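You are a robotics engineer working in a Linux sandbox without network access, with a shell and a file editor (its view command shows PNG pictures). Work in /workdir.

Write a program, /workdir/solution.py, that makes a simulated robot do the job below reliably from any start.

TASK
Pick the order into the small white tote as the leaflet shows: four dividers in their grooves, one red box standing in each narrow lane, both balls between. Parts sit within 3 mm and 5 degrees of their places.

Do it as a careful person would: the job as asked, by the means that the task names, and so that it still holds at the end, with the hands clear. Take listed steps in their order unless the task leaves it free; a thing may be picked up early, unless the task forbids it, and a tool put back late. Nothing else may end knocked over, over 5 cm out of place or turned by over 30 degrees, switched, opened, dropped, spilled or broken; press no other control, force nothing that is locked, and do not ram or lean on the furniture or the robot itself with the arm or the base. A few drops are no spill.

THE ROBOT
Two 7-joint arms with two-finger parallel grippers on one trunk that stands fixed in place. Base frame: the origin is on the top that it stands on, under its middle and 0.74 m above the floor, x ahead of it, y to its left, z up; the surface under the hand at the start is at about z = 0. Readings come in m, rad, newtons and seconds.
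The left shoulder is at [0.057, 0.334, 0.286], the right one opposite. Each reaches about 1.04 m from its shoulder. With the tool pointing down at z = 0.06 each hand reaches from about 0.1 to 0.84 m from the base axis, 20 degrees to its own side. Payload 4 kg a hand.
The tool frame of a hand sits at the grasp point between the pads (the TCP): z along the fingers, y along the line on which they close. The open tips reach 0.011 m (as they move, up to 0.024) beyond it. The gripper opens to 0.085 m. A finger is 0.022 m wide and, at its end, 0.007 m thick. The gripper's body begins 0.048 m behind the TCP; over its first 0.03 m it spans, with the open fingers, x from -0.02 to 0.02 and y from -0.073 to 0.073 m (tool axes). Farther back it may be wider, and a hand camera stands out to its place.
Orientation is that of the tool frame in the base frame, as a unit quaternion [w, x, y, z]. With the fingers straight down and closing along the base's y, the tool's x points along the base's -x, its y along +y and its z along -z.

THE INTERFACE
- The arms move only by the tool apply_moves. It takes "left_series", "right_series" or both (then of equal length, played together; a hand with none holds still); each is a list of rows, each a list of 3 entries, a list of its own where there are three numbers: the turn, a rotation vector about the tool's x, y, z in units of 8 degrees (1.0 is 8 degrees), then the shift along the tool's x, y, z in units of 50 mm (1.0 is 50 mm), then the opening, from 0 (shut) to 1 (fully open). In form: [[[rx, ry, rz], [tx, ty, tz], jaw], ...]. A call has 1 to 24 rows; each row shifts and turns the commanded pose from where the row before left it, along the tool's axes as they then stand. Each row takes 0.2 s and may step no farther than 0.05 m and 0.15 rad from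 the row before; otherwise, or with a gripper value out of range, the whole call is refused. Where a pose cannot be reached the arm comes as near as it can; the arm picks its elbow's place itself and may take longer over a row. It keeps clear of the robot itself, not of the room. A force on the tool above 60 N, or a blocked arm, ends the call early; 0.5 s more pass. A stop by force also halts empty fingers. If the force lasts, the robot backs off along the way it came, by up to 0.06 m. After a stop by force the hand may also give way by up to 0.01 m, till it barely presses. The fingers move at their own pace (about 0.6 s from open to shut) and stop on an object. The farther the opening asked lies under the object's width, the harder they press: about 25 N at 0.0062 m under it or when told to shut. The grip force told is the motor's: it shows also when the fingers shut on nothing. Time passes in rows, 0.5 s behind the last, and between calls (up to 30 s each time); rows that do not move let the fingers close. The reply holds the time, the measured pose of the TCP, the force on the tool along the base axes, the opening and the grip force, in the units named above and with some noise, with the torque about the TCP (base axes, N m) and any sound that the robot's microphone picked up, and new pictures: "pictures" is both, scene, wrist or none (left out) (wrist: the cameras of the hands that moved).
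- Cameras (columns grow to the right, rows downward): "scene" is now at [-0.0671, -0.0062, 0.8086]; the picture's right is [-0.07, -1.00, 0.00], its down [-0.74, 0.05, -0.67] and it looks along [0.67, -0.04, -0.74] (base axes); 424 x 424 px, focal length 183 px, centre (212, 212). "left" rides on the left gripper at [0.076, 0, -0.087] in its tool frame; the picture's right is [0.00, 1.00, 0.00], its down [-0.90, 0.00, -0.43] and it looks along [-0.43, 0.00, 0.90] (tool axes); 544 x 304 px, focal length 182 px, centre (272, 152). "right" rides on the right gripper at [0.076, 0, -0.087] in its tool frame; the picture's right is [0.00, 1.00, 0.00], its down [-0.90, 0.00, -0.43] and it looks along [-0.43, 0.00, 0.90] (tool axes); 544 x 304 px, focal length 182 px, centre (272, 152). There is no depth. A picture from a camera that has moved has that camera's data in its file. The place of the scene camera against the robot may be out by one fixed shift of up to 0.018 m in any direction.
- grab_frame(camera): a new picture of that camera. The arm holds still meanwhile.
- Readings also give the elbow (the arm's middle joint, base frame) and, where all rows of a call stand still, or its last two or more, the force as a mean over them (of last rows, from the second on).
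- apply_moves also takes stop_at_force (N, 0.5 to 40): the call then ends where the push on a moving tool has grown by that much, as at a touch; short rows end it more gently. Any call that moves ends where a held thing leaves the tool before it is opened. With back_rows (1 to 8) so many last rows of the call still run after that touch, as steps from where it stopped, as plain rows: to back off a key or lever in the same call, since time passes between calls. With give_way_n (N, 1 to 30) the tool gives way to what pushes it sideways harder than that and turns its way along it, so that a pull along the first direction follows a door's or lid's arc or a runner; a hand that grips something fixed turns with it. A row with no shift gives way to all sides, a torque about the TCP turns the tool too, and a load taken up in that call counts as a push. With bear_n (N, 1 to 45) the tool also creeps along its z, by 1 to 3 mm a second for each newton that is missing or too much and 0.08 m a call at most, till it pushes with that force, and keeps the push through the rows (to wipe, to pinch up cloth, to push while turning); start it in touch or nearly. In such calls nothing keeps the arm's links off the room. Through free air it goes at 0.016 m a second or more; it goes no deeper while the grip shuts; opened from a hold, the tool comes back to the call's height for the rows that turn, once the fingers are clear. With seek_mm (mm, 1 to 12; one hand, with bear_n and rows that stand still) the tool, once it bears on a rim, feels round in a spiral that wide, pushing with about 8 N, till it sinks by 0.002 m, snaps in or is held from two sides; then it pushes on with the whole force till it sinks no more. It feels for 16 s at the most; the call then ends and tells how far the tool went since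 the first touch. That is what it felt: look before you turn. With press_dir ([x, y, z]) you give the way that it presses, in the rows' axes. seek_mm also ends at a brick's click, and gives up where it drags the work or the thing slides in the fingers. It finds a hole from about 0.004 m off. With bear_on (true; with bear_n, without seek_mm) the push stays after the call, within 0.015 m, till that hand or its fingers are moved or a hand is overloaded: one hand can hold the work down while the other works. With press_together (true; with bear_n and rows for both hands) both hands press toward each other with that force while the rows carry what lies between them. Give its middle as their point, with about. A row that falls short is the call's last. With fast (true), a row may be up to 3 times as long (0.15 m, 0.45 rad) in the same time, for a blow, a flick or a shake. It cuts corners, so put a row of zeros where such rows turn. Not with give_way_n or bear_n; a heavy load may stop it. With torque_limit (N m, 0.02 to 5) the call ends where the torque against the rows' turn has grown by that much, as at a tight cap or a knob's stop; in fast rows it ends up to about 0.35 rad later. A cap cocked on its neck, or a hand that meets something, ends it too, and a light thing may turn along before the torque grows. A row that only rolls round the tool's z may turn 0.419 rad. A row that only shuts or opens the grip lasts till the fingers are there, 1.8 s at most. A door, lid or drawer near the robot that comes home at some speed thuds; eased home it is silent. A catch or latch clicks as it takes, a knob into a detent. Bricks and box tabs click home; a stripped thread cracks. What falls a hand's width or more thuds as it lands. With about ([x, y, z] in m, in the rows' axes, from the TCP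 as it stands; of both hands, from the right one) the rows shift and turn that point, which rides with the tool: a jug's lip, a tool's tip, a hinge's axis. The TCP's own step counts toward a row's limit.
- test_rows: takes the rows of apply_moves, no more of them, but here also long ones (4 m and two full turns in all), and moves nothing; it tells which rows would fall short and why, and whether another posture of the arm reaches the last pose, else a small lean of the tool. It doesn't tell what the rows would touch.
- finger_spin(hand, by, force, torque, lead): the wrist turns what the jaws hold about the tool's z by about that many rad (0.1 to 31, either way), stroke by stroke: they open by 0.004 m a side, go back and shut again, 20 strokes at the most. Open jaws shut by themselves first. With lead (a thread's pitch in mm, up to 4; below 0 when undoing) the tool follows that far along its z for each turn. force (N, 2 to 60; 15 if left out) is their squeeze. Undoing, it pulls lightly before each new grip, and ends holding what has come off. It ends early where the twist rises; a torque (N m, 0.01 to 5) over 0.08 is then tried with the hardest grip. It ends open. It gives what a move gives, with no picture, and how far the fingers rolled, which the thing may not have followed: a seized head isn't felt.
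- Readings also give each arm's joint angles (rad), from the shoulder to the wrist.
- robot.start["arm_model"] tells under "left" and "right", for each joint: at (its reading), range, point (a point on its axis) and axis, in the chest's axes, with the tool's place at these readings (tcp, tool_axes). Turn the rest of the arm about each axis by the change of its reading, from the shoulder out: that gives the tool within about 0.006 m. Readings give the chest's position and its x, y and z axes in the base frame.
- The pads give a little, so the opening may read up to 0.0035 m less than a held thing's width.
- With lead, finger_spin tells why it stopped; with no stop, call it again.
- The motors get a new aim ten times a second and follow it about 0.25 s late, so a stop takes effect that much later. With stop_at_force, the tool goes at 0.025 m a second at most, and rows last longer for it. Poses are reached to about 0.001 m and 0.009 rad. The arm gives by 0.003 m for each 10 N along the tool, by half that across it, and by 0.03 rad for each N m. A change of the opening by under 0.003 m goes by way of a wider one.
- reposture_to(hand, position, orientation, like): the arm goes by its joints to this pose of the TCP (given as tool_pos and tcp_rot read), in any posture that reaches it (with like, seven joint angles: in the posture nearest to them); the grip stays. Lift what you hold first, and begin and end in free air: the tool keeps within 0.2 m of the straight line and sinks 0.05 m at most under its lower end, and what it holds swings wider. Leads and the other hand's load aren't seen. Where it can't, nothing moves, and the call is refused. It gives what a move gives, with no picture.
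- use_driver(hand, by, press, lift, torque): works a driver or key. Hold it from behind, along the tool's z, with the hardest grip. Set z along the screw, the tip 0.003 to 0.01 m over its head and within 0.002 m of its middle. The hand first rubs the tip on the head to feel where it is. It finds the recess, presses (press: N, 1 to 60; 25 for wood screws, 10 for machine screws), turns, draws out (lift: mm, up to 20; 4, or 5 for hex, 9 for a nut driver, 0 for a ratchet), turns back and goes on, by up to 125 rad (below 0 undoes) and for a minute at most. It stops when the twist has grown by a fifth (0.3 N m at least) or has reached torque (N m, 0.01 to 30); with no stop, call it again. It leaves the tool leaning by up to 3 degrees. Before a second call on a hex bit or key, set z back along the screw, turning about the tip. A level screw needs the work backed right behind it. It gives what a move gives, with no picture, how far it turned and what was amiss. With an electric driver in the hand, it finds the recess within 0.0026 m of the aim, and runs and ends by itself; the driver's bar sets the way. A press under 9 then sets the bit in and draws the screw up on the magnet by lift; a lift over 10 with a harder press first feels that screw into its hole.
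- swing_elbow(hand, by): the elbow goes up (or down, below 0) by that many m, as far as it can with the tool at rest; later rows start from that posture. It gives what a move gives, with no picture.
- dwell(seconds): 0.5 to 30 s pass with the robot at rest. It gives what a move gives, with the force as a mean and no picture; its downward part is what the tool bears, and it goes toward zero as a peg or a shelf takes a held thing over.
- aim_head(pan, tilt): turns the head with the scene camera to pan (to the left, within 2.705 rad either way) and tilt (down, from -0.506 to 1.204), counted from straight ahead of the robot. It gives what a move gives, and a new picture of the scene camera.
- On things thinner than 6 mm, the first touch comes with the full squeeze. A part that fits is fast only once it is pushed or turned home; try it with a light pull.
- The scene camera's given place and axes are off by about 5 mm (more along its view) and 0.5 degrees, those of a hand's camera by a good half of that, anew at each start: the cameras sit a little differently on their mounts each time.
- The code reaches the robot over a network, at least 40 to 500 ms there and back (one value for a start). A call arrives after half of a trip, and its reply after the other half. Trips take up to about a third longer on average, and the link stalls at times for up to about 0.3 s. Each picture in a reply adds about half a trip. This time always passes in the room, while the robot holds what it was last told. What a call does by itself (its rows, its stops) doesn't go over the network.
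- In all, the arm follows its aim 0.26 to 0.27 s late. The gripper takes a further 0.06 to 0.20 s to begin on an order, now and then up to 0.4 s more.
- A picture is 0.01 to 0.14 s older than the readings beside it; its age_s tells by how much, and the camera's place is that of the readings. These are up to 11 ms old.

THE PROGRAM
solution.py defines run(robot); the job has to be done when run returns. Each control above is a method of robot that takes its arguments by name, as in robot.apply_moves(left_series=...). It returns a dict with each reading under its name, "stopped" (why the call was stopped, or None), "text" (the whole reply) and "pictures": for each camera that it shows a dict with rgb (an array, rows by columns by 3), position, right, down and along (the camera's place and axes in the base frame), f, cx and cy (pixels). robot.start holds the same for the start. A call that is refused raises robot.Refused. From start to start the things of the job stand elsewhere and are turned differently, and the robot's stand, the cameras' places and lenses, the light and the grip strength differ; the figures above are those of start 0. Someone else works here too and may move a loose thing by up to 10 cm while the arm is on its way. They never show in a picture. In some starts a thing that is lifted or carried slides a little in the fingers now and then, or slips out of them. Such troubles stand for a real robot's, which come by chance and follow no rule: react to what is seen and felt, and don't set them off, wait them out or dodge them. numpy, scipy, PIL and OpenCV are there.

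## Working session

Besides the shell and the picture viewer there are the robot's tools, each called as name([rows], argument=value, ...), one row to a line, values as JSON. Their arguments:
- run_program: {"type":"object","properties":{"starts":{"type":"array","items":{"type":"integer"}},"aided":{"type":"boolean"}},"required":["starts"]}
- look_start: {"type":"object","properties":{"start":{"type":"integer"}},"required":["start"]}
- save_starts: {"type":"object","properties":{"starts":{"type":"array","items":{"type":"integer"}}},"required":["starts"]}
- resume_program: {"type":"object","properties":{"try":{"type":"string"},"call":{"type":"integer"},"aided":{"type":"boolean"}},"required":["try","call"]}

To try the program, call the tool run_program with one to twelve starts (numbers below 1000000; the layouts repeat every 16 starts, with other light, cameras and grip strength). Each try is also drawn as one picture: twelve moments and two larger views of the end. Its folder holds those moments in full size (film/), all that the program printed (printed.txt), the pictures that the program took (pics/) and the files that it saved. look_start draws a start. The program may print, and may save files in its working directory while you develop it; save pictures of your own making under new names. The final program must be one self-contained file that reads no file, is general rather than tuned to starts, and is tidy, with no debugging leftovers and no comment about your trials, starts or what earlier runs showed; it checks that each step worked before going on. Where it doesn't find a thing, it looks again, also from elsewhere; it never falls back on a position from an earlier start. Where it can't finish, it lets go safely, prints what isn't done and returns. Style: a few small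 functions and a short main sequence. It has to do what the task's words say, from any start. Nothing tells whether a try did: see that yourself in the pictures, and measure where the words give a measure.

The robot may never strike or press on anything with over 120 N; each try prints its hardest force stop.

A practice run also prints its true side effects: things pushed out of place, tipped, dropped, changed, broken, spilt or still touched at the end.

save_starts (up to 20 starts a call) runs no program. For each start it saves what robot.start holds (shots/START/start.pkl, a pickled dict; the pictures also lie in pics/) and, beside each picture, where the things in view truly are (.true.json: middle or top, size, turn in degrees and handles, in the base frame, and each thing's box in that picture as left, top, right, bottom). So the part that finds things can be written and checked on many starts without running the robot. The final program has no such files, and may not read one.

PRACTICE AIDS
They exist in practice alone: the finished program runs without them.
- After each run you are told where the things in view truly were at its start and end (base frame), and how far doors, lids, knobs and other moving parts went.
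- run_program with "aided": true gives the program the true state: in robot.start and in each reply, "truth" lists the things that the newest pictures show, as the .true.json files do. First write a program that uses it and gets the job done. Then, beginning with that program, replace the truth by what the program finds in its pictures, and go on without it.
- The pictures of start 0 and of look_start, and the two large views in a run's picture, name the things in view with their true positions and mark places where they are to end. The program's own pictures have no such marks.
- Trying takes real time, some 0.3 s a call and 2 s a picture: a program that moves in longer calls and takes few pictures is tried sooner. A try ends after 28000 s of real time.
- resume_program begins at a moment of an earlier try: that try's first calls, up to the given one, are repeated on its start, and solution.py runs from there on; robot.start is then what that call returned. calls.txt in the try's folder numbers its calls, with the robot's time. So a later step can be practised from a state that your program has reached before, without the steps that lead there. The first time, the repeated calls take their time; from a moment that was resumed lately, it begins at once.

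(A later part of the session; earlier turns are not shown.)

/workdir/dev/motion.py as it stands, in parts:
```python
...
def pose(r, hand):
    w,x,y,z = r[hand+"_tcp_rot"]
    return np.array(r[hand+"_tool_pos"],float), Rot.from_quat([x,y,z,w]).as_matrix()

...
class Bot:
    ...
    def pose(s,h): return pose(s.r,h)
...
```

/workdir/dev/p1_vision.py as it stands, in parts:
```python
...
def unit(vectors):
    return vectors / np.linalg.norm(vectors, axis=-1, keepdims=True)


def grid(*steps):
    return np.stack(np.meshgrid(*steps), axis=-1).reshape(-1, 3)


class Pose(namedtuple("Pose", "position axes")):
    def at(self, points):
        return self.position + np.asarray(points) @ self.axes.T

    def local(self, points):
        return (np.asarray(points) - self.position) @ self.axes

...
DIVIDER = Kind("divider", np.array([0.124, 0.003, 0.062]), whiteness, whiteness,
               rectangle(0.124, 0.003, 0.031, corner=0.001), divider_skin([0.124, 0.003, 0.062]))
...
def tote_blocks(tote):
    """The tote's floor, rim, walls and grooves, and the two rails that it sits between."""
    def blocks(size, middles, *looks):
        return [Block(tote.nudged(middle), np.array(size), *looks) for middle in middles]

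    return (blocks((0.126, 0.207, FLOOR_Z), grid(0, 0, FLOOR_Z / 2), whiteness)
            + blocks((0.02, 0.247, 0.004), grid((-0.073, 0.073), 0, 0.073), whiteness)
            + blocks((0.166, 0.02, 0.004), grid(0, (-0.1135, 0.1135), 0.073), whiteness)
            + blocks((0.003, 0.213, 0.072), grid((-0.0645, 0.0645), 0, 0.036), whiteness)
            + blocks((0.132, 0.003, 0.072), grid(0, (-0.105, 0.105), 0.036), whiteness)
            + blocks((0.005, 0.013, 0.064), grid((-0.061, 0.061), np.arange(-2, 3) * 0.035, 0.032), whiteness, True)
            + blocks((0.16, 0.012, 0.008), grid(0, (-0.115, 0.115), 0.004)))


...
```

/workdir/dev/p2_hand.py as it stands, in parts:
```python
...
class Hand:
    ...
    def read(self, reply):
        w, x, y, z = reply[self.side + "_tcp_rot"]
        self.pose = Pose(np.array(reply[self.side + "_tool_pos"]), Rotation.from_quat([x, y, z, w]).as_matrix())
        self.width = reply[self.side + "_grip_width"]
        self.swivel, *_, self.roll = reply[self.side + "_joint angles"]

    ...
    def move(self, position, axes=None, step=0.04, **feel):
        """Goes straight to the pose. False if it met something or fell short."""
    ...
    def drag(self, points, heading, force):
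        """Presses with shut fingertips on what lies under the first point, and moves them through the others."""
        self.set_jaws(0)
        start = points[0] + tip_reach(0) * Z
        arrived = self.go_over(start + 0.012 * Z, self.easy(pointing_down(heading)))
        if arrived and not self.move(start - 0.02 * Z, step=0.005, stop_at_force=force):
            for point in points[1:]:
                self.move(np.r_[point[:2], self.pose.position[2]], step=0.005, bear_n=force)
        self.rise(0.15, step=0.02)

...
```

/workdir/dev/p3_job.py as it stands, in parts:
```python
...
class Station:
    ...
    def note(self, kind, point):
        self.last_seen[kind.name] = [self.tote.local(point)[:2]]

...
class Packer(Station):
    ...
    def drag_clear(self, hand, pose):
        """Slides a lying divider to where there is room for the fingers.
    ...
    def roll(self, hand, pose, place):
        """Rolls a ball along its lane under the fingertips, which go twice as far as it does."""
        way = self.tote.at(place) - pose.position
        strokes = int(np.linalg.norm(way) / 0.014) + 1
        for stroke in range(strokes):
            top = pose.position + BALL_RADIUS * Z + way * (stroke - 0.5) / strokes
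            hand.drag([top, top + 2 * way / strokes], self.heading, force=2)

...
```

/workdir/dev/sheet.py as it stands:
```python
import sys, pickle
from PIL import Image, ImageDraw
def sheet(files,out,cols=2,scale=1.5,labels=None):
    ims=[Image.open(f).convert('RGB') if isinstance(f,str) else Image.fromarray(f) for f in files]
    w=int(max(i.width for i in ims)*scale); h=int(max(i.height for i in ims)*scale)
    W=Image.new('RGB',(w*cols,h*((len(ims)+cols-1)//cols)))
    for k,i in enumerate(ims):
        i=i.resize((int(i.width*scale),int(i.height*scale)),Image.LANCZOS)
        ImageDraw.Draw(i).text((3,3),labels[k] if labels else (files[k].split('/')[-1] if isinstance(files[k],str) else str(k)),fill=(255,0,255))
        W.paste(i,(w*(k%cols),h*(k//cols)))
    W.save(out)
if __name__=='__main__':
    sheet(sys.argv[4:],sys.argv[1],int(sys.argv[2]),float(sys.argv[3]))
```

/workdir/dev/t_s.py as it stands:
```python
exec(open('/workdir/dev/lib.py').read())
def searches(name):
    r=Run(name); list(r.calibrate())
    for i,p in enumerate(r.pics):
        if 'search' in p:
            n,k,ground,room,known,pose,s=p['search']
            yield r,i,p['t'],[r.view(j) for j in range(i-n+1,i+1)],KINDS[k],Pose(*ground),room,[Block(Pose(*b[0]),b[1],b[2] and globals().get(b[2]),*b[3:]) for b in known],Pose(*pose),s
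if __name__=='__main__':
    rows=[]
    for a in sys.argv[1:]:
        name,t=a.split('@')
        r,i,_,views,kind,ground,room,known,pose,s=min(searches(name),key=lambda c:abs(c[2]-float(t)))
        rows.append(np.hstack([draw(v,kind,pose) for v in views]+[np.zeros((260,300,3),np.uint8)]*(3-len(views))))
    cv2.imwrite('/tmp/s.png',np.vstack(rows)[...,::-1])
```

```bash
cd /workdir/dev; cat p3_job.py; cat build.sh mode.sh show.sh; cat inject1.py; cat wrap.py
```

```text
# ---------------------------------------------------------------- keeping track of the station

# Where to look for parts, in the tote's axes: beside it first, and then all round.
LOOKOUTS = [(0.03, 0.27), (0.03, -0.27), (0.14, 0.0), (0.03, 0.47), (0.03, -0.47), (0.16, 0.27), (0.16, -0.27),
            (-0.08, 0.25), (-0.08, -0.25), (-0.1, 0.0)]
SURE = {"divider": 0.42, "red box": 0.25, "football": 0.17, "pink ball": 0.4}


def stands(pose):
    return np.allclose(pose.axes[:, 2], Z)


class Station:
    """The hands, and what their cameras have shown."""

    def __init__(self, robot):
        self.robot = robot
        self.hands = [Hand(robot, "left"), Hand(robot, "right")]
        self.tote, self.packed, self.racks = None, {}, []
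        self.standing = {DIVIDER.name: [], BOX.name: []}
        self.stores, self.last_seen = {}, {}

    @property
    def heading(self):
        return heading_of(self.tote.axes)

    def in_tote(self, point):
        return bool(np.all(np.abs(self.tote.local(point)[:2]) < TOTE.size[:2] / 2 - 0.015))

    def blocks(self):
        parts = [(kind, self.tote.nudged(place)) for place, kind in self.packed.items() if not is_ball(kind)]
        parts += [(kind, pose) for kind in (DIVIDER, BOX) for pose in self.standing[kind.name]]
        parts = [Block(pose, kind.size, kind.colour, kind is DIVIDER) for kind, pose in parts]
        under_leaflet = Block(self.tote.nudged(-0.26 * X), np.array([0.3, 0.5, 0]), whiteness, True)
        return tote_blocks(self.tote) + parts + [under_leaflet]

    def note(self, kind, point):
        self.last_seen[kind.name] = [self.tote.local(point)[:2]]

    def other(self, hand):
        return self.hands[hand is self.hands[0]]

    def ready(self, hand):
        self.other(hand).park()
        if not hand.calibrated:
            self.calibrate(hand)
        return hand

    def hand_for(self, *points):
        """The hand that reaches these points best; the other one gets out of its way."""
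        return self.ready(min(self.hands, key=lambda hand: max(np.linalg.norm((p - hand.shoulder)[:2]) for p in points)))

    def find_tote(self):
        for pan in (None, 0.0, 0.6, -0.6):
            reply = self.robot.start if pan is None else self.robot.aim_head(pan=pan, tilt=0.9)
            view = View(reply["pictures"]["scene"])
            score, tote = spot([view], TOTE, 0.45 * X, span=0.55, cell=0.004, depth=0.006, count=1)[0]
            if score > 0.7:
                self.tote = tote if tote.axes[:, 0] @ tote.position > 0 else tote.nudged(rotation=np.pi * Z)
                return
            for hand in self.hands:
                hand.park()
        raise Failed("the tote is not to be seen")

    def calibrate(self, hand):
        """Finds how the hand's camera sits, and where the tote is, from several looks at the rim."""
        hand.set_jaws(Hand.FULL)
        hand.park()
        views = [hand.look_at(self.tote.at([0, hand.sign * 0.08, RIM_Z]), 0.3, pointing_down(self.heading))]
        self.relocate_tote(views[0])
        for y, distance, twist in ((0, 0.24, 50), (0, 0.24, -90), (-0.06, 0.2, 0)):
            axes = pointing_down(self.heading + hand.sign * twist * DEG)
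            views.append(hand.look_at(self.tote.at([0, hand.sign * y, RIM_Z]), distance, axes))
        self.tote, seen = fit(views, TOTE, self.tote, mount=hand.mount)
        if seen < 0.35:
            raise Failed("the tote's rim cannot be made out")
        hand.calibrated = True

    def relocate_tote(self, view):
        score, tote = spot([view], TOTE, self.tote.position, span=0.27, cell=0.003, depth=0.005, count=1)[0]
        if score < 0.35:
            raise Failed("the tote is not where it was seen")
        tote = tote if tote.axes[:, 0] @ self.tote.axes[:, 0] > 0 else tote.nudged(rotation=np.pi * Z)
        self.tote = fit([view], TOTE, tote)[0]

    def track_tote(self, view):
        tote, seen = fit([view], TOTE, self.tote)
        if seen > 0.2:
            self.tote = tote
        else:
            self.relocate_tote(view)

    def look_round(self, hand, point, distance, offsets):
        hand.set_jaws(Hand.FULL)
        axes = hand.easy(pointing_down(self.heading))
        return [hand.look_at(point + self.tote.axes @ [x, y, 0], distance, axes) for x, y in offsets]

    def survey(self, kind, lookout):
        """Notes the parts of this kind that stand round the lookout, nearest to the tote first, and their rack."""
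        middle = self.tote.at([*lookout, FLOOR_Z + kind.size[2] / 2])
        views = self.look_round(self.hand_for(middle), middle, 0.33, [(0, -0.07), (0, 0.07)])
        poses = [pose for score, pose in spot(views, kind, middle, span=0.24)
                 if score > (0.78 if kind is DIVIDER else 0.62) and not self.in_tote(pose.position)]
        self.standing[kind.name] = sorted(poses, key=lambda pose: np.linalg.norm(pose.position - self.tote.position))
        if len(poses) > 2 and kind.name not in self.stores:
            self.stores[kind.name] = [lookout]
            size = np.array([0.08, 0.03, 0.018] if kind is DIVIDER else [0.09, 0.034, 0.024])
            self.racks += [Block(Pose(np.r_[pose.position[:2], size[2] / 2], pose.axes), size) for pose in poses]

    def inspect(self, hand, kind, guess):
        """A standing part's exact pose from close by, or None if it is not there."""
        axes = hand.easy(guess.axes @ DOWN)
        view = hand.look_at(guess.at(kind.size[2] / 2 * Z) + 0.027 * axes[:, 0], 0.2, axes)
        if self.in_tote(guess.position):
            self.track_tote(view)
        pose, seen = fit([view], kind, guess)
        strip = pose.at(grid(np.linspace(-0.05, 0.05, 20), np.linspace(-0.009, 0.009, 7), kind.size[2] / 2))
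        red = np.mean(sample(redness(view.rgb), view.project(strip)) > 0.1)
        if seen < 0.45 or (red < 0.35 if kind is BOX else red > 0.15):
            return None
        if kind is DIVIDER and self.in_tote(pose.position):
            return Pose(self.tote.at(self.tote.local(pose.position) * [0, 1, 1]), pose.axes)  # it spans the tote
        return pose

    def seek(self, kind, ground, room):
        """A part that lies anyhow on this ground: sought from afar and then made sure of from close by."""
        hand = self.hand_for(ground.position)
        views = self.look_round(hand, ground.at(0.04 * Z), 0.29, [(-0.03, -0.1), (0.08, 0), (-0.03, 0.1)])
        pose, score = search(views, kind, ground, room, self.blocks())
        if score > SURE[kind.name] / 2:
            middle = np.r_[pose.position[:2], max(pose.position[2], 0.04)]
            aside = 0 if self.in_tote(middle) else 0.05 * np.sign(self.tote.local(middle)[1])
            views = self.look_round(hand, middle, 0.21, [(-0.02, aside + 0.06), (0.05, aside), (-0.02, aside - 0.06)])
            ground = Pose(np.r_[middle[:2], 0], ground.axes)
            pose, score = search(views, kind, ground, (0.06, 0.06, room[2]), self.blocks())
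        if score < SURE[kind.name]:
            return None
        if kind is BOX and pose.axes[2, 2] < 0:
            pose = pose.nudged(rotation=np.pi * X)
        if not is_ball(kind) and pose.axes[2, 2] > np.cos(6 * DEG):
            return self.inspect(hand, kind, upright(pose.position, heading_of(pose.axes))) or pose
        return pose

    def find(self, kind, place):
        """The next part of this kind outside the tote. Those that stand come before those that have fallen."""
        for lookout in [] if is_ball(kind) else [None] + self.stores.get(kind.name, LOOKOUTS[:2]):
            if lookout:
                self.survey(kind, lookout)
            while self.standing[kind.name]:
                guess = self.standing[kind.name].pop(0)
                pose = self.inspect(self.hand_for(guess.position, self.tote.at(place)), kind, guess)
                if pose:
                    return pose
        for lookout in self.last_seen.get(kind.name, []) + LOOKOUTS:
            pose = self.seek(kind, self.tote.nudged([*lookout, 0]), (0.14, 0.15, 0.03))
            if pose:
                return pose
        raise Failed(f"no {kind.name} is to be found")

    def find_in_tote(self, kind, place):
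        """The part at or near its place, or else anywhere in the tote where none is known to be."""
        hand = self.hand_for(self.tote.at(place))
        if is_ball(kind):
            views = self.look_round(hand, self.tote.at([place[0] / 2, 0, RIM_Z]), 0.17, [(0.02, -0.01), (-0.02, 0.01)])
            self.track_tote(views[-1])
            pose, score = search(views, kind, self.tote.nudged(FLOOR_Z * Z), (0.04, 0.01, 0), self.blocks())
            pose = None if score < SURE[kind.name] else fit_football(views, pose) if kind is FOOTBALL else pose
        else:
            pose = self.inspect(hand, kind, self.tote.nudged(place))
        return pose or self.seek(kind, self.tote, (0.045, 0.1, 0.095))


# ---------------------------------------------------------------- packing

class Packer(Station):
    BENCH = 0.17

    def choose(self, hand, choices):
        """One of the least awkward grasps that are within reach and clear of what is known, or None."""
        random, known = np.random.default_rng(), top_points(self.blocks() + self.racks)
        ranked = [(cost + 2 * grasp.tips.axes[2, 2] + 0.05 * random.random(), grasp) for cost, grasp in choices]
        for _, grasp in sorted(ranked, key=lambda choice: choice[0]):
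            wrist = hand.stretch(*grasp.tips)
            table = grasp.tips.position * [1, 1, 0] + grid(*[np.arange(-0.1, 0.1, 0.004)] * 2, 0)
            if (grasp.tips.axes[2, 2] < -np.cos(56 * DEG) and np.linalg.norm(wrist) < hand.ARM - 0.01
                    and self.tote.local(hand.shoulder + wrist)[0] > -0.17 and is_clear(grasp, np.r_[known, table])):
                return grasp
        return None

    def put(self, hand, kind, held, place):
        """Carries the held part to its place in the tote, and lets go once it is down."""
        def tool_at(lift, aside=(0, 0)):
            return self.tote.at(np.add(place, [*aside, lift])) - axes @ held.position

        held = Pose(held.position * [1, 0, 1], held.axes)
        axes, clear = pointing_down(self.heading), 0.09 if kind is DIVIDER else 0.112
        hand.rise(tool_at(clear)[2], step=0.02)
        axes = hand.easy(axes)
        hand.move(tool_at(clear), axes)
        for aside in ((0, 0), (0.003, 0), (-0.005, 0)):
            self.track_tote(hand.look())
            axes = hand.easy(pointing_down(self.heading))
            hand.settle(tool_at(clear - 0.005, aside), axes)
            if self.lower(hand, kind, lambda lift: tool_at(lift, aside)):
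                hand.set_jaws(kind.size[1] + 0.004)
                hand.rise(tool_at(clear)[2], step=0.02)
                return
            hand.rise(tool_at(clear)[2], step=0.02)
        self.set_down(hand, kind, held)

    def lower(self, hand, kind, tool_at):
        """Lowers the held part by feel, and tells whether it got down."""
        if is_ball(kind):
            lift = 0.069 + tip_reach(kind.size[1]) - tool_at(0)[2]
            return hand.settle(tool_at(lift), step=0.01, stop_at_force=4)
        if hand.settle(tool_at(0.072 if kind is DIVIDER else 0.012), step=0.005, stop_at_force=4):
            hand.move(tool_at(-0.012), step=0.005, stop_at_force=4)
        return hand.pose.position[2] < tool_at(0.025)[2]

    def set_down(self, hand, kind, held):
        """Stands the held part on the free table beyond the tote, to be taken anew from there."""
        middle = self.tote.at([self.BENCH, 0, kind.size[2] / 2])
        turns = [self.tote.axes @ turn(k * np.pi * Z) @ held.axes.T for k in (0, 1)]
        axes = hand.easy(pointing_down(self.heading)) if is_ball(kind) else min(
            turns, key=lambda a: np.linalg.norm(hand.stretch(middle, a)) + 0.05 * (hand.easy(a) is not a))
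        position = middle - axes @ held.position
        hand.go_over(position + 0.04 * Z, axes, height=0.24)
        hand.move(position - 0.025 * Z, step=0.005, stop_at_force=3)
        middle = hand.pose.at(held.position * [1, 0, 1])
        hand.set_jaws(kind.size[1] + 0.03)
        hand.back_off(0.06)
        self.note(kind, middle)
        if kind is BOX:
            self.standing[BOX.name].insert(0, upright([*middle[:2], kind.size[2] / 2], self.heading))

    def hand_over(self, giver, held):
        """The other hand takes the divider by its top edge: that hand, and the divider's pose in it."""
        taker, lean = self.other(giver), 40 * DEG
        upward = np.array([0, taker.sign * np.sin(lean), np.cos(lean)])
        inward = np.array([0, taker.sign * np.cos(lean), -np.sin(lean)])
        across = np.sign(held.axes[1, 2]) * upward
        axes = np.c_[np.cross(across, inward), across, inward]
        giver.rise(0.2, step=0.02)
        giver.move(self.tote.at([0.15, 0, 0.2]) * [1, 0.3, 1] - axes @ held.position, axes)
        pose = giver.pose.carrying(held)
        taker.set_jaws(Hand.FULL)
        pose = self.inspect(taker, DIVIDER, pose) or pose
        along = -0.01 * np.sign(pose.local(giver.pose.position)[0])
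        taken = taker.take(pinch(DIVIDER, Pose(pose.position - 0.001 * inward, pose.axes), 0.028, along))
        if taken is None:
            taker.park()
            giver.go_over(self.tote.at([self.BENCH, 0, 0.03]), giver.easy(pointing_down(self.heading + np.pi / 2)), 0.2)
        giver.set_jaws(Hand.FULL)
        giver.back_off(0.08)
        giver.park()
        return taker, taken

    def drag_clear(self, hand, pose):
        """Slides a lying divider to where there is room for the fingers.

        The gap between the tote's rail and a rack is hardly wider than it is, so there it is squared first.
        """
        x, y, z = self.tote.local(pose.position)
        if 0.12 < abs(y) < 0.2 and -0.1 < x < 0.15:
            path = np.array([(x, abs(y) + 0.008), (x, 0.166), (x, 0.154), (0.17, 0.15)]) * [1, np.sign(y)]
        else:
            path = [x, y] + np.outer([0, 0.03], unit(np.random.default_rng().normal(size=2)))
        points = [self.tote.at([*point, z]) for point in path]
        hand.drag(points, self.heading + np.pi / 2, force=4)
        self.note(DIVIDER, (points[0] + points[-1]) / 2)

    def roll(self, hand, pose, place):
        """Rolls a ball along its lane under the fingertips, which go twice as far as it does."""
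        way = self.tote.at(place) - pose.position
        strokes = int(np.linalg.norm(way) / 0.014) + 1
        for stroke in range(strokes):
            top = pose.position + BALL_RADIUS * Z + way * (stroke - 0.5) / strokes
            hand.drag([top, top + 2 * way / strokes], self.heading, force=2)

    def fetch_fallen(self, hand, kind, pose):
        """Gets a fallen part in hand, ready to go in: hand and pose in it. Else it makes that easier next time."""
        grasp = self.choose(hand, [*pinches(kind, pose), *(spans(pose) if kind is DIVIDER else [])])
        by_edges = grasp and grasp.width > kind.size[1]
        if by_edges:
            self.ready(self.other(hand))
        held = grasp and self.ready(hand).take(grasp)
        if held:
            hand.back_off(0.03)
            if kind is DIVIDER:
                return self.hand_over(hand, held) if by_edges else (hand, held)
            self.set_down(hand, kind, held)
        elif kind is DIVIDER:
            self.drag_clear(hand, pose)
        elif grasp is None:
            raise Failed("a fallen red box cannot be reached")
        return hand, None

    def advance(self, kind, pose, place):
        """Does the next thing that brings the part toward its place. True if it may be there now."""
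        hand = self.hand_for(pose.position, self.tote.at(place))
        self.note(kind, pose.position)
        try:
            if is_ball(kind) and self.in_tote(pose.position) and pose.position[2] < 0.04 and abs(self.tote.local(pose.position)[1]) < 0.02:
                self.roll(hand, pose, place)
                return True
            if is_ball(kind):
                grasp = self.choose(hand, ball_grasps(pose, self.heading))
                if grasp is None:
                    raise Failed(f"the {kind.name} cannot be reached")
                held = hand.take(grasp)
            elif stands(pose):
                grasp = pinch(kind, pose, GRIP_DEPTH[kind.name])
                held = hand.take(grasp._replace(opening=kind.size[1] + 0.006) if self.in_tote(pose.position) else grasp)
            else:
                hand, held = self.fetch_fallen(hand, kind, pose)
            if held:
                self.put(hand, kind, held, place)
            return bool(held) or self.in_tote(pose.position)
        except Slipped:
            self.note(kind, hand.pose.position)
            for hand in self.hands:
                hand.rise(0.2)
            if not is_ball(kind):
                self.standing[kind.name] = []
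            return True

    def sits(self, kind, pose, place):
        off = pose.seen_from(self.tote.nudged(place))
        square = is_ball(kind) or (stands(pose) and abs(off.axes[1, 0]) < np.sin(3 * DEG))
        return square and np.linalg.norm(off.position[:2]) < 0.0021 and abs(off.position[2]) < 0.006

    def pack(self, kind, x, y, there=False):
        """Works on one part until it is seen to sit at its place. there tells that it should do so already."""
        place = (x, y, FLOOR_Z + kind.size[2] / 2)
        self.packed.pop(place, None)
        for tries_left in range(10, -1, -1):
            pose = there and self.find_in_tote(kind, place)
            if pose and self.sits(kind, pose, place):
                self.packed[place] = kind
                return
            if tries_left:
                there = self.advance(kind, pose or self.find(kind, place), place)
        raise Failed(f"the {kind.name} does not come to sit at its place")


ORDER = ([(DIVIDER, 0, y) for y in (0.07, -0.07, 0.035, -0.035)]
         + [(BOX, 0, y) for y in (0.0875, 0.0525, -0.0525, -0.0875)]
         + [(FOOTBALL, 0.029, 0), (PINK_BALL, -0.029, 0)])


def run(robot):
    packer = Packer(robot)
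    try:
        packer.find_tote()
        for part in ORDER:
            packer.pack(*part)
        for part in ORDER[4:]:
            packer.pack(*part, there=True)
    except Failed as failure:
        done = [place[:2] for place in packer.packed]
        print(f"Stopped: {failure}. Not packed:", ", ".join(kind.name for kind, x, y in ORDER if (x, y) not in done))
    for hand in packer.hands:
        hand.park()
#!/bin/bash
cd /workdir/dev; cat p?_*.py > clean.py
if [ "$1" = clean ]; then cp clean.py ../solution.py; else cat clean.py $1 wrap.py > ../solution.py; fi
python -m pyflakes clean.py 2>/dev/null; python -c "import ast;ast.parse(open('/workdir/solution.py').read())"; wc -l clean.py
#!/bin/bash
# mode.sh groups upto zone skip
cd /workdir/dev; (cat inject1.py; echo "_GROUPS, _UPTO, _ZONE, _SKIP = $1, $2, $3, ${4:-[]}") > /tmp/inj.py; ./build.sh /tmp/inj.py
#!/bin/bash
# show.sh run from to : the log without plain moves
awk -v a=$2 -v b=$3 '$1>=a && $1<=b' /workdir/runs/$1/log.txt | grep -vE "${4:-#[0-9]+ [lr] |   pic |fit tote|TEXT}" | cut -c1-${5:-190}


# ======== development only: let parts go on purpose to exercise the recovery ========
_D = {"f": None}
_rows = Hand.rows
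def _drop_rows(s, position, axes, step):
    rows = _rows(s, position, axes, step)
    if _D["f"] is not None and s.held_width and np.linalg.norm((position - s.pose.position)[:2]) > 0.08:
        lo, hi = _D["f"]; tote = _S["packer"].tote; y0, y1 = tote.local(s.pose.position)[1], tote.local(position)[1]
        y = np.sign(y0) * _D["rng"].uniform(max(lo, np.sign(y0) * y1), min(hi, abs(y0)))
        k = int(np.clip((y - y0) / (y1 - y0) * len(rows) - 0.3, 0, len(rows) - 1))
        for r in rows[k:]: r[2] = (s.held_width + 0.008) / 0.085
        _D["f"] = None; _D["dropped"] = True; _S["ev"].append("DROP%d" % (y * 1000)); _say("DROP", y)
    return rows
Hand.rows = _drop_rows
_mv = Hand.move
def _drop_move(s, *a, **k):
    r = _mv(s, *a, **k)
    if _D.pop("dropped", False): s.held_width = None; raise Slipped
    return r
Hand.move = _drop_move
def run(robot):
    p = Packer(robot); p.find_tote()
    rng = _D["rng"] = np.random.default_rng(int(sum(robot.start["left_joint angles"]) * 1e4) % 9973)
    picks = [rng.integers(lo, hi) for lo, hi in _GROUPS]
    for i, part in enumerate(ORDER[:_UPTO]):
        _D["f"] = _ZONE if i in picks else None
        if i in _SKIP: continue
        try: p.pack(*part)
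        except Failed as e: _S["ev"].append("FAILED(%s)" % str(e)[-22:]); _say("FAILED", e)
    for h in p.hands: h.park()


# ======== development logging only ========
import pickle as _pk, functools as _ft, traceback as _tb, time as _tm
np.set_printoptions(suppress=True, precision=1, linewidth=200)
_log = open("log.txt", "w"); _S = {"truth": {}, "t": 0, "pics": [], "elbow": 1, "force": 0, "ev": [], "calls": 0}
def _say(*a, out=False):
    print("%6.1f" % _S["t"], *a, file=_log, flush=True)
    if out: print("%6.1f" % _S["t"], *a)
class _Spy:
    def __init__(s, r): s.r = r; s.start = r.start; s.Refused = r.Refused; s.note(r.start, "start")
    def note(s, rep, name):
        _S["t"] = rep.get("time_s", _S["t"]); _S["calls"] += name != "start"
        if rep.get("truth") is not None: _S["truth"] = rep["truth"]
        for side in ("left", "right"):
            if side + "_elbow" in rep: _S["elbow"] = min(_S["elbow"], rep[side + "_elbow"][2])
        if "left_tool_pos" in rep: _S["state"] = {k: v for k, v in rep.items() if k not in ("pictures", "truth", "text")}
        extra = [l for l in (rep.get("text") or "").split("\n") if l and not l.startswith(("stops so far", "left_", "right_", "time_s", "chest", "head", "left joints", "right joints"))]
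        if name != "grab_frame" and name != "start" and extra:
            e = " | ".join(extra); _say("   TEXT", e[:260] if "as much as was asked" not in e else "touch")
            for k in ("left the tool", "out of reach", "blocked", "itself", "60 N"):
                if k in e and (k != "60 N" or k in (rep.get("stopped") or "")): _S["ev"].append(k.split()[-1])
        if name in ("grab_frame", "aim_head"):
            for cam, p in rep["pictures"].items():
                _S["pics"].append({"cam": cam, "pic": p, "truth": rep.get("truth"), "t": _S["t"], "state": _S.get("state")})
            _say("   pic", len(_S["pics"]) - 1, cam)
    def __getattr__(s, name):
        def call(**k):
            rep = getattr(s.r, name)(**k)
            if name != "test_rows": s.note(rep, name)
            return rep
        return call
def _near(kind, pose):
    key = {"pink ball": "toy ball"}.get(kind.name, kind.name)
    c = [t for t in _S["truth"] if key in t["name"]]
    if not c: return ""
    t = min(c, key=lambda t: np.linalg.norm((pose.position - t["centre"])[:2]))
    return "err %s yaw %.1f tilt %s" % ((pose.position - t["centre"] + (0.038 * Z if kind is TOTE else 0)) * 1000, (heading_of(pose.axes) / DEG - t["yaw"] + 45) % 90 - 45, t["tilt"])
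def _loc(p): return _S["packer"].tote.local(p) * 1000 if _S["packer"].tote else p * 1000
_fit, _spot, _move, _search = fit, spot, Hand.move, search
def fit(views, kind, pose, **k):
    r = _fit(views, kind, pose, **k)
    _say("fit", kind.name, r[0].position * 1000, "%.2f" % (heading_of(r[0].axes) / DEG), "seen %.2f" % r[1], "moved", (r[0].position - pose.position) * 1000, _near(kind, r[0]), *([k["mount"] * 1000] if k.get("mount") is not None else []))
    return r
def spot(views, kind, middle, **k):
    t0 = _tm.process_time(); r = _spot(views, kind, middle, **k)
    _say("spot", kind.name, "%.1fs" % (_tm.process_time() - t0), [(round(s, 2), *np.round(p.position[:2] * 1000).astype(int).tolist(), round(heading_of(p.axes) / DEG)) for s, p in r])
    return r
def search(views, kind, ground, room, known):
    t0 = _tm.process_time(); p, s = _search(views, kind, ground, room, known)
    _S["pics"][-1]["search"] = (len(views), kind.name, tuple(ground), room, [(tuple(b[0]), b[1], b[2] and b[2].__name__, b[3]) for b in known], tuple(p), s)
    _say("search", kind.name, "%.2f" % s, "at", _loc(p.position), "up", (_S["packer"].tote.axes.T @ p.axes[:, 2]).round(2).tolist() if not is_ball(kind) else "", _near(kind, p), "room", room, "%.0fs" % (_tm.process_time() - t0))
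    return p, s
_ff = fit_football
def fit_football(views, pose):
    p = _ff(views, pose); _say("polish football", _loc(p.position), _near(FOOTBALL, p)); return p
def _lmove(s, position, axes=None, **k):
    try: return _move(s, position, axes, **k)
    finally:
        st = _S["state"]; _say("  ", "#%d" % _S["calls"], s.side[0], _loc(np.array(position)), "err", (s.pose.position - position) * 1000, "w %.1f" % (s.width * 1000), "j7 %.2f" % s.roll, "F", np.array(st[s.side + "_force"]), k.get("stop_at_force") or "", "bear" * ("bear_n" in k))
Hand.move = _lmove
def _trace(cls, name, show=None):
    f = getattr(cls, name)
    def g(s, *a, **k):
        _say(">", name, "#%d" % _S["calls"], *[x.name if isinstance(x, Kind) else x.side if isinstance(x, Hand) else x for x in a if isinstance(x, (Kind, Hand, float))])
        if show: _S["ev"].append(show)
        try: r = f(s, *a, **k)
        except Slipped:
            if name in ("put", "hand_over", "set_down"): _S["ev"].append("SLIP(%s)" % name); _say("SLIP")
            raise
        if name == "take" and r is None: _S["ev"].append("miss")
        if name == "sits" and not r: _S["ev"].append("off%s" % np.round(a[1].seen_from(s.tote.nudged(a[2])).position * 1000).astype(int).tolist())
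        if name == "choose": _say("   grasp", r and (_loc(r.tips.position), (s.tote.axes.T @ r.tips.axes[:, 2]).round(2).tolist(), round(r.opening, 3), r.width, "part at", r.part.local(r.tips.position) * 1000))
        if name == "pack": _S["ev"].append(a[0].name[0].upper())
        return r
    setattr(cls, name, g)
for _n, _w in (("pack", None), ("put", None), ("sits", None), ("choose", None), ("set_down", "bench"), ("hand_over", "over"), ("drag_clear", "drag"), ("roll", "roll"), ("fetch_fallen", "fallen")): _trace(Packer, _n, _w)
_trace(Hand, "take")
def _state(tag):
    tr = _S["truth"]; T = [t for t in tr if "tote" in t["name"]]
    if not T or _S.get("packer") is None or _S["packer"].tote is None: return
    tote = upright(np.array(T[0]["centre"]) * [1, 1, 0], _S["packer"].heading); o = []
    for t in tr:
        if "tote" in t["name"] or "leaf" in t["name"]: continue
        q = tote.local(t["centre"]); kind = [k for k in (DIVIDER, BOX, FOOTBALL) if k.name in t["name"]] or [PINK_BALL]
        e = min((q - [x, y, FLOOR_Z + k.size[2] / 2] for k, x, y in ORDER if k is kind[0]), key=np.linalg.norm) * 1000
        o.append(kind[0].name[0] + ("%.0f" % np.linalg.norm(e) if np.linalg.norm(e) < 2.4 else str(np.round(e).astype(int).tolist())))
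    _say(tag, *o, out=True)
_init = Packer.__init__
def _linit(s, robot): _S["packer"] = s; _init(s, robot)
Packer.__init__ = _linit
_run = run
def run(robot):
    try: _run(_Spy(robot))
    except Exception: print(_tb.format_exc()[-700:])
    _say("EV", " ".join(_S["ev"])[:420], "elbow %.2f" % _S["elbow"], out=True)
    try:
        p = _S["packer"]; h = p.hand_for(p.tote.position)
        h.look_at(p.tote.position, 0.4, h.easy(pointing_down(p.heading))); _state("END"); h.park()
    except Exception: print(_tb.format_exc()[-300:])
    _pk.dump(_S["pics"], open("pics.pkl", "wb"))
```

```bash
cd /workdir; ls -t /tmp/*.png | head; ls runs | tail -20; cat dev/lib.py; cat dev/tmp.py
```

```text
/tmp/s.png
/tmp/balls.png
/tmp/a.png
/tmp/b.png
/tmp/rights.png
/tmp/lefts.png
/tmp/scenes.png
017_start19
017_start20
017_start21
017_start22
017_start23
017_start24
018_start17
018_start19
018_start22
018_start24
018_start25
018_start26
018_start27
018_start28
019_start17
019_start19
019_start22
019_start26
019_start27
019_start29
import pickle, re, sys, glob, time
exec(open('/workdir/dev/p1_vision.py').read())
from sheet import sheet
np.set_printoptions(suppress=True,precision=1,linewidth=180)
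class Run:
    def __init__(s,name):
        s.name=name; s.pics=pickle.load(open(f'/workdir/runs/{name}/pics.pkl','rb')); s.log=open(f'/workdir/runs/{name}/log.txt').read().split('\n')
        s.mount={'left':np.zeros(6),'right':np.zeros(6)}; s.fits=[]; last=None
        for l in s.log:
            m=re.search(r'pic (\d+) (\w+)',l)
            if m: last=int(m[1])
            m=re.match(r'\s*[\d.]+ (fit|spot) (tote|divider|red box|football|pink ball)',l)
            if m: s.fits.append((m[1],m[2],last,l))
    def view(s,i): p=s.pics[i]; return View(p['pic'],s.mount.get(p['cam'],np.zeros(6)))
    def truth(s,i,key,near=None):
        c=[t for t in s.pics[i]['truth'] if key in t['name']]
        return c if near is None else min(c,key=lambda t:np.linalg.norm(np.subtract(t['centre'],near)[:2]))
    def calibrate(s):
        for op,k,i,l in s.fits:
            if op=='fit' and k=='tote' and l.count('[')>=3 and l.rstrip().endswith(']'):
                t=s.truth(i,'tote')[0]; tote=upright(np.array(t['centre'])*[1,1,0],(t['yaw']-90)*DEG); cam=s.pics[i]['cam']
                r,seen=fit([s.view(j) for j in range(i-3,i+1)],TOTE,tote,mount=s.mount[cam])
                yield cam,(r.position-tote.position)*1000,round(float(heading_of(r.axes)-heading_of(tote.axes))/DEG,2),round(float(seen),2),s.mount[cam]*1000
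def overlay(view,kind,pose,k=5,pad=14,reach=2):
    px=view.project(outline_in(view,kind,pose)[0]); e,n,f=find_edges(view,kind,pose,reach)
    lo=np.maximum(px.min(0)-pad,0).astype(int); hi=np.minimum(px.max(0)+pad,view.rgb.shape[1::-1]).astype(int)
    im=cv2.resize((255*view.rgb[lo[1]:hi[1],lo[0]:hi[0]]).astype(np.uint8),None,fx=k,fy=k,interpolation=cv2.INTER_CUBIC)
    for p,q,ok in zip(px,e,f):
        cv2.circle(im,tuple(((p-lo+.5)*k).astype(int).tolist()),1,(0,255,0),-1)
        if ok: cv2.circle(im,tuple(((q-lo+.5)*k).astype(int).tolist()),1,(0,0,255),-1)
    return im
def draw(view, kind, pose):
    c = view.project(pose.at(grid(*[[-.5,.5]]*3) * kind.size)); im = cv2.resize((view.rgb * 255).astype(np.uint8), None, fx=2, fy=2, interpolation=cv2.INTER_CUBIC)
    q = ((c + .5) * 2).astype(int)
    if is_ball(kind):
        m=((view.project(pose.position)+.5)*2).astype(int); cv2.circle(im,tuple(m.tolist()),int(2*view.focal*.025/view.camera.local(pose.position)[2]),(0,255,0),1)
    else:
        for a in range(8):
            for b in (1, 2, 4):
                if not a & b: cv2.line(im, tuple(q[a].tolist()), tuple(q[a | b].tolist()), (0, 255, 0), 1)
    if kind is DIVIDER:
        for p in view.project(pose.at(kind.skin[-12:,:3])): cv2.circle(im, tuple(((p + .5) * 2).astype(int).tolist()), 1, (0, 0, 255), -1)
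    m = q.mean(0).astype(int); x0 = int(np.clip(m[0] - 150, 0, im.shape[1] - 300)); y0 = int(np.clip(m[1] - 130, 0, im.shape[0] - 260))
    return im[y0:y0 + 260, x0:x0 + 300]
KINDS={k.name:k for k in (DIVIDER,BOX,FOOTBALL,PINK_BALL)}
def key(kind): return {'pink ball':'toy ball'}.get(kind.name,kind.name)
def scene(r, idx):
    t = [t for i in idx for t in r.truth(i, 'tote')][0]; tote = upright(np.array(t['centre']) * [1, 1, 0], (t['yaw'] - 90) * DEG)
    known = tote_blocks(tote); stray = []
    for kk in (DIVIDER, BOX):
        for t in {tuple(np.round(t['centre'], 2)): t for i in idx for t in r.truth(i, kk.name)}.values():
            q = tote.local(t['centre']); ys = (0.035, 0.07) if kk is DIVIDER else (0.0525, 0.0875)
            standing = (abs(q[1]) > 0.2 or min(abs(abs(q[1]) - y) for y in ys) < .004) and abs(q[2] - (0.036 if kk is DIVIDER else 0.05)) < 0.0008
            if standing: known.append(Block(upright(t['centre'], (t['yaw'] - (90 if kk is DIVIDER else 0)) * DEG), kk.size, kk.colour))
            else: stray.append((kk, t))
    return tote, known, stray
exec(open('/workdir/dev/t_s.py').read().split("if __name__")[0])
rows=[]
for name,k in (("019_start26",-1),("019_start17",-1)):
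    S=[c for c in searches(name) if c[6][0]==0.06 and c[9]>0.6]
    r,i,_,views,kind,ground,room,known,pose,s=S[k]; tote=Pose(known[0].pose.position*[1,1,0],known[0].pose.axes); row=[]
    for v in views[:2]:
        xs=np.arange(110,-95,-1/3); ys=np.arange(200,100,-1/3)
        P=tote.at(np.dstack([*np.meshgrid(xs,ys,indexing='ij'),np.full((len(xs),len(ys)),4.)])/1000)
        im=np.dstack([sample(v.rgb[...,c],v.project(P)) for c in range(3)]); im=(np.nan_to_num(im)**0.5*255).astype(np.uint8).copy()
        for y in (110,120,130,150,185):
            u=int((200-y)*3); cv2.line(im,(u,0),(u,25),(0,255,0),1); cv2.line(im,(u,len(xs)-25),(u,len(xs)),(0,255,0),1); cv2.putText(im,str(y),(u-12,40),0,.35,(255,255,0))
        for x in (-80,-50,0,50,80):
            u=int((110-x)*3); cv2.line(im,(0,u),(20,u),(0,255,0),1); cv2.putText(im,str(x),(22,u+4),0,.35,(255,255,0))
        row.append(im)
    rows.append(np.hstack(row))
cv2.imwrite('/tmp/s.png',np.hstack(rows)[...,::-1])
```

View /tmp/s.png

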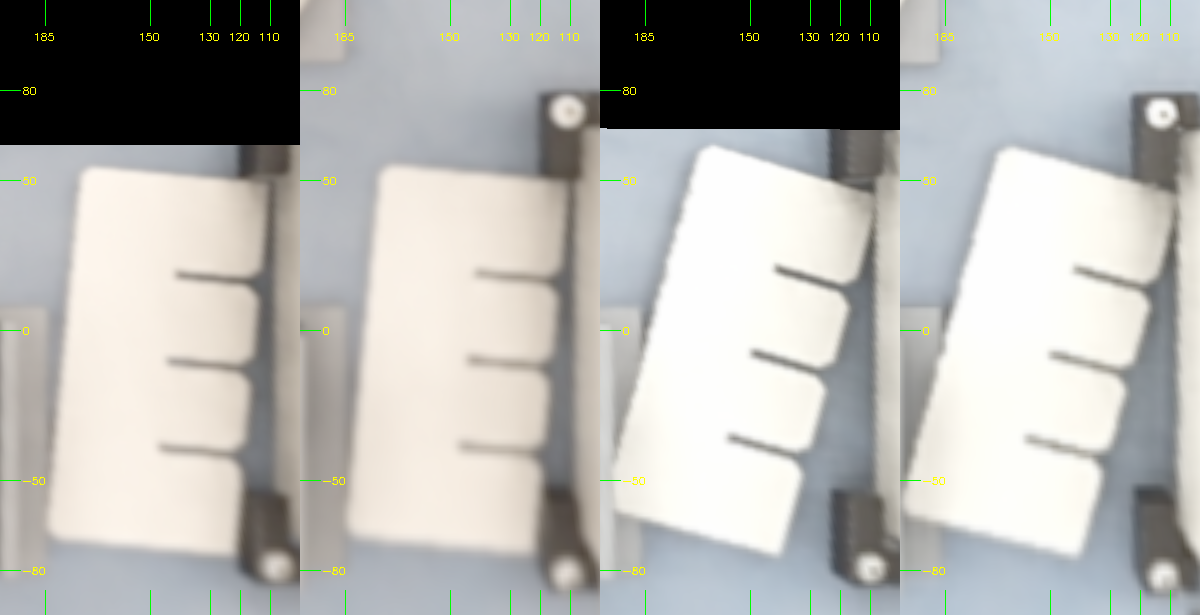

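```bash
cd /workdir; grep -n "search divider\|drag_clear\|bear" runs/019_start26/log.txt | cut -c1-200 | head -40
```

```text
153: 182.3 search divider 0.14 at [-15.   96.3 139.8] up [-0.81, -0.02, -0.59] err [-15.2  26.9 103.8] yaw -20.9 tilt 0 room (0.045, 0.1, 0.095) 12s
167: 215.8 search divider 0.11 at [-35.2 113.6  62.2] up [-0.22, 0.66, -0.72] err [-17.4 -47.8  57.2] yaw 27.1 tilt 95 room (0.14, 0.15, 0.03) 12s
175: 239.2 search divider 1.31 at [-17.3 162.9   7.5] up [-0.05, -0.98, -0.19] err [0.6 1.5 2.5] yaw -3.3 tilt 95 room (0.14, 0.15, 0.03) 11s
183: 259.6 search divider 1.42 at [-17.9 162.8   5.9] up [-0.05, -0.99, -0.14] err [0.  1.5 0.9] yaw -2.9 tilt 95 room (0.06, 0.06, 0.03) 11s
187: 259.6 > drag_clear #167 left
194: 285.2    #173 l [-17.9 166.   31.7] err [ 0.8  1.2 -0.3] w 0.0 j7 1.50 F [0.3 0.3 3.8]  bear
195: 286.4    #174 l [-17.9 154.   31.4] err [-0.2 -0.8 -3.1] w 0.0 j7 1.47 F [-0.9 -0.1 -0.7]  bear
196: 295.4    #176 l [170.  150.   28.3] err [ 1.8 -0.6 -4.3] w 0.0 j7 1.48 F [-1.8 -1.3  2.9]  bear
212: 320.8 search divider 0.91 at [-12.2 149.5   2.7] up [-0.01, -1.0, 0.01] err [-1.3 -1.8  0.7] yaw 0.3 tilt 90 room (0.14, 0.15, 0.03) 11s
220: 341.6 search divider 1.10 at [-11.3 152.8   6. ] up [-0.04, -0.99, -0.14] err [-0.4  1.5  4. ] yaw -1.4 tilt 90 room (0.06, 0.06, 0.03) 12s
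224: 341.6 > drag_clear #205 left
232: 367.9    #212 l [-11.3 166.   27.2] err [ 0.5 -1.3 -0.2] w 0.0 j7 1.41 F [-0.2 -2.5  3.8]  bear
233: 369.2    #213 l [-11.3 154.   27. ] err [-0.1  2.5  0. ] w 0.0 j7 1.39 F [-0.4  1.9  3.4]  bear
234: 377.9    #215 l [170. 150.  27.] err [-1.2 -2.3 -3.1] w 0.0 j7 1.42 F [-3.8  1.1  6.3]  bear
250: 404.5 search divider 0.92 at [-10.4 147.7   3.5] up [-0.05, -1.0, 0.01] err [-0.5  0.3  1.5] yaw 1.9 tilt 90 room (0.14, 0.15, 0.03) 12s
258: 425.2 search divider 1.06 at [ -9.9 147.8   2.6] up [-0.1, -1.0, -0.02] err [0.  0.4 0.6] yaw -0.6 tilt 90 room (0.06, 0.06, 0.03) 12s
262: 425.2 > drag_clear #244 left
269: 450.4    #250 l [ -9.9 166.   27.2] err [ 0.3 -1.1 -0.2] w 0.0 j7 1.31 F [-0.5 -1.9  3.5]  bear
270: 451.7    #251 l [ -9.9 154.   27. ] err [-0.   2.4  0. ] w 0.0 j7 1.28 F [1.8 1.8 4.2]  bear
271: 460.4    #253 l [170. 150.  27.] err [ 0.5 -1.7 -3.1] w 0.0 j7 1.36 F [-3.1  0.3  5.1]  bear
287: 487.0 search divider 0.85 at [-10.2 146.    2.8] up [-0.06, -1.0, -0.0] err [-0.3 -1.3  0.8] yaw 2.5 tilt 90 room (0.14, 0.15, 0.03) 12s
295: 508.3 search divider 1.01 at [-10.1 148.2   4.5] up [-0.08, -0.99, -0.05] err [-0.2  0.8  2.5] yaw 1.0 tilt 90 room (0.06, 0.06, 0.03) 11s
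299: 508.3 > drag_clear #282 left
308: 535.5    #290 l [-10.1 166.   27.1] err [ 1.1 -2.   0. ] w 0.0 j7 1.22 F [-0.2 -1.9  4.2]  bear
309: 536.8    #291 l [-10.1 154.   27.1] err [0.6 2.9 0.1] w 0.0 j7 1.20 F [0.7 1.7 3.4]  bear
310: 545.4    #293 l [170.  150.   27.2] err [-1.5 -1.5 -3.3] w 0.0 j7 1.30 F [-3.6  0.7  6.9]  bear
326: 570.4 search divider 0.78 at [-10.5 146.8   3.2] up [-0.06, -1.0, 0.04] err [-0.6 -0.6  1.2] yaw 7.2 tilt 90 room (0.14, 0.15, 0.03) 12s
334: 591.7 search divider 1.05 at [-10.  147.4   3.2] up [-0.09, -1.0, -0.03] err [-0.1  0.1  1.2] yaw 5.7 tilt 90 room (0.06, 0.06, 0.03) 12s
338: 591.7 > drag_clear #322 left
347: 619.0    #330 l [-10.  166.   27.1] err [ 0.8 -0.6 -0.1] w 0.2 j7 1.13 F [-0.1 -1.8  4.5]  bear
348: 620.2    #331 l [-10. 154.  27.] err [0.2 2.2 0. ] w 0.2 j7 1.10 F [0.8 2.2 5.3]  bear
349: 628.8    #333 l [170. 150.  27.] err [-0.6 -1.9 -2.9] w 0.2 j7 1.25 F [-3.1  1.2  5.4]  bear
365: 655.7 search divider 0.86 at [-10.5 147.3   3.7] up [-0.06, -1.0, 0.03] err [-0.6 -0.1  1.7] yaw 8.6 tilt 90 room (0.14, 0.15, 0.03) 11s
373: 676.9 search divider 1.06 at [ -9.8 148.    3.9] up [-0.09, -1.0, -0.03] err [0.1 0.6 1.9] yaw 7.0 tilt 90 room (0.06, 0.06, 0.03) 11s
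377: 676.9 > drag_clear #362 left
386: 703.9    #370 l [ -9.8 166.   26.9] err [ 1.3 -2.5  0. ] w 0.0 j7 1.06 F [-0.6 -2.   4. ]  bear
387: 705.0    #371 l [ -9.8 154.   26.9] err [0.5 4.1 0.1] w 0.0 j7 1.04 F [0.1 2.5 3.4]  bear
388: 713.5    #373 l [170. 150.  27.] err [-0.4 -1.4 -3.1] w 0.0 j7 1.21 F [-3.3  0.2  4.9]  bear
404: 739.5 search divider 0.85 at [-10.2 147.3   3. ] up [-0.07, -1.0, 0.02] err [-0.3 -0.   1. ] yaw 4.9 tilt 90 room (0.14, 0.15, 0.03) 9s
412: 757.1 search divider 1.00 at [ -9.5 147.8   3.5] up [-0.11, -0.99, -0.04] err [0.4 0.4 1.5] yaw 2.6 tilt 90 room (0.06, 0.06, 0.03) 10s
```

```bash
cd /workdir/dev; python - <<'E'
import re
s=open('p1_vision.py').read()
s=s.replace('''"""The tote's floor, rim, walls and grooves, and the two rails that it sits between."""''','''"""The tote's floor, rim, walls and grooves, and the corners of the jig that it sits in."""''')
s=s.replace("blocks((0.16, 0.012, 0.008), grid(0, (-0.115, 0.115), 0.004)))","blocks((0.03, 0.012, 0.008), grid((-0.065, 0.065), (-0.115, 0.115), 0.004)))")
open('p1_vision.py','w').write(s)
s=open('p3_job.py').read()
a=s.index("    def drag_clear"); b=s.index("    def roll(")
s=s[:a]+'''    def drag_clear(self, hand, pose):
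        """Slides a lying divider by its far end to where there is room for the fingers.

        The gap beside the tote is hardly wider than it is: there it swings wide of the jig, and then keeps to it.
        """
        x, y, z = max(self.tote.local(pose.at([0.042 * X, -0.042 * X])), key=lambda end: end[0])
        if 0.12 < abs(y) < 0.2 and x < 0.18:
            wide = [(x - 0.004, 0.161), (0.032, 0.161)] if x < 0.045 else []
            path = np.array([(x, max(abs(y), 0.147)), *wide, (max(x - 0.004, 0.058), 0.147), (0.195, 0.148)])
            path[:, 1] *= np.sign(y)
        else:
            path = [x, y] + np.outer([0, 0.03], unit(np.random.default_rng().normal(size=2)))
        points = [self.tote.at([*point, z]) for point in path]
        hand.drag(points, self.heading + np.pi / 2, force=4)
        self.note(DIVIDER, (pose.position + points[-1]) / 2)

'''+s[b:]
open('p3_job.py','w').write(s)
s=open('p2_hand.py').read()
s=s.replace("self.move(np.r_[point[:2], self.pose.position[2]], step=0.005, bear_n=force)","self.move(np.r_[point[:2], self.pose.position[2]], step=0.003, bear_n=force)")
open('p2_hand.py','w').write(s)
E
./mode.sh "[(0,4)]" 4 "(0.125,0.24)"
```

```text
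961 clean.py
```

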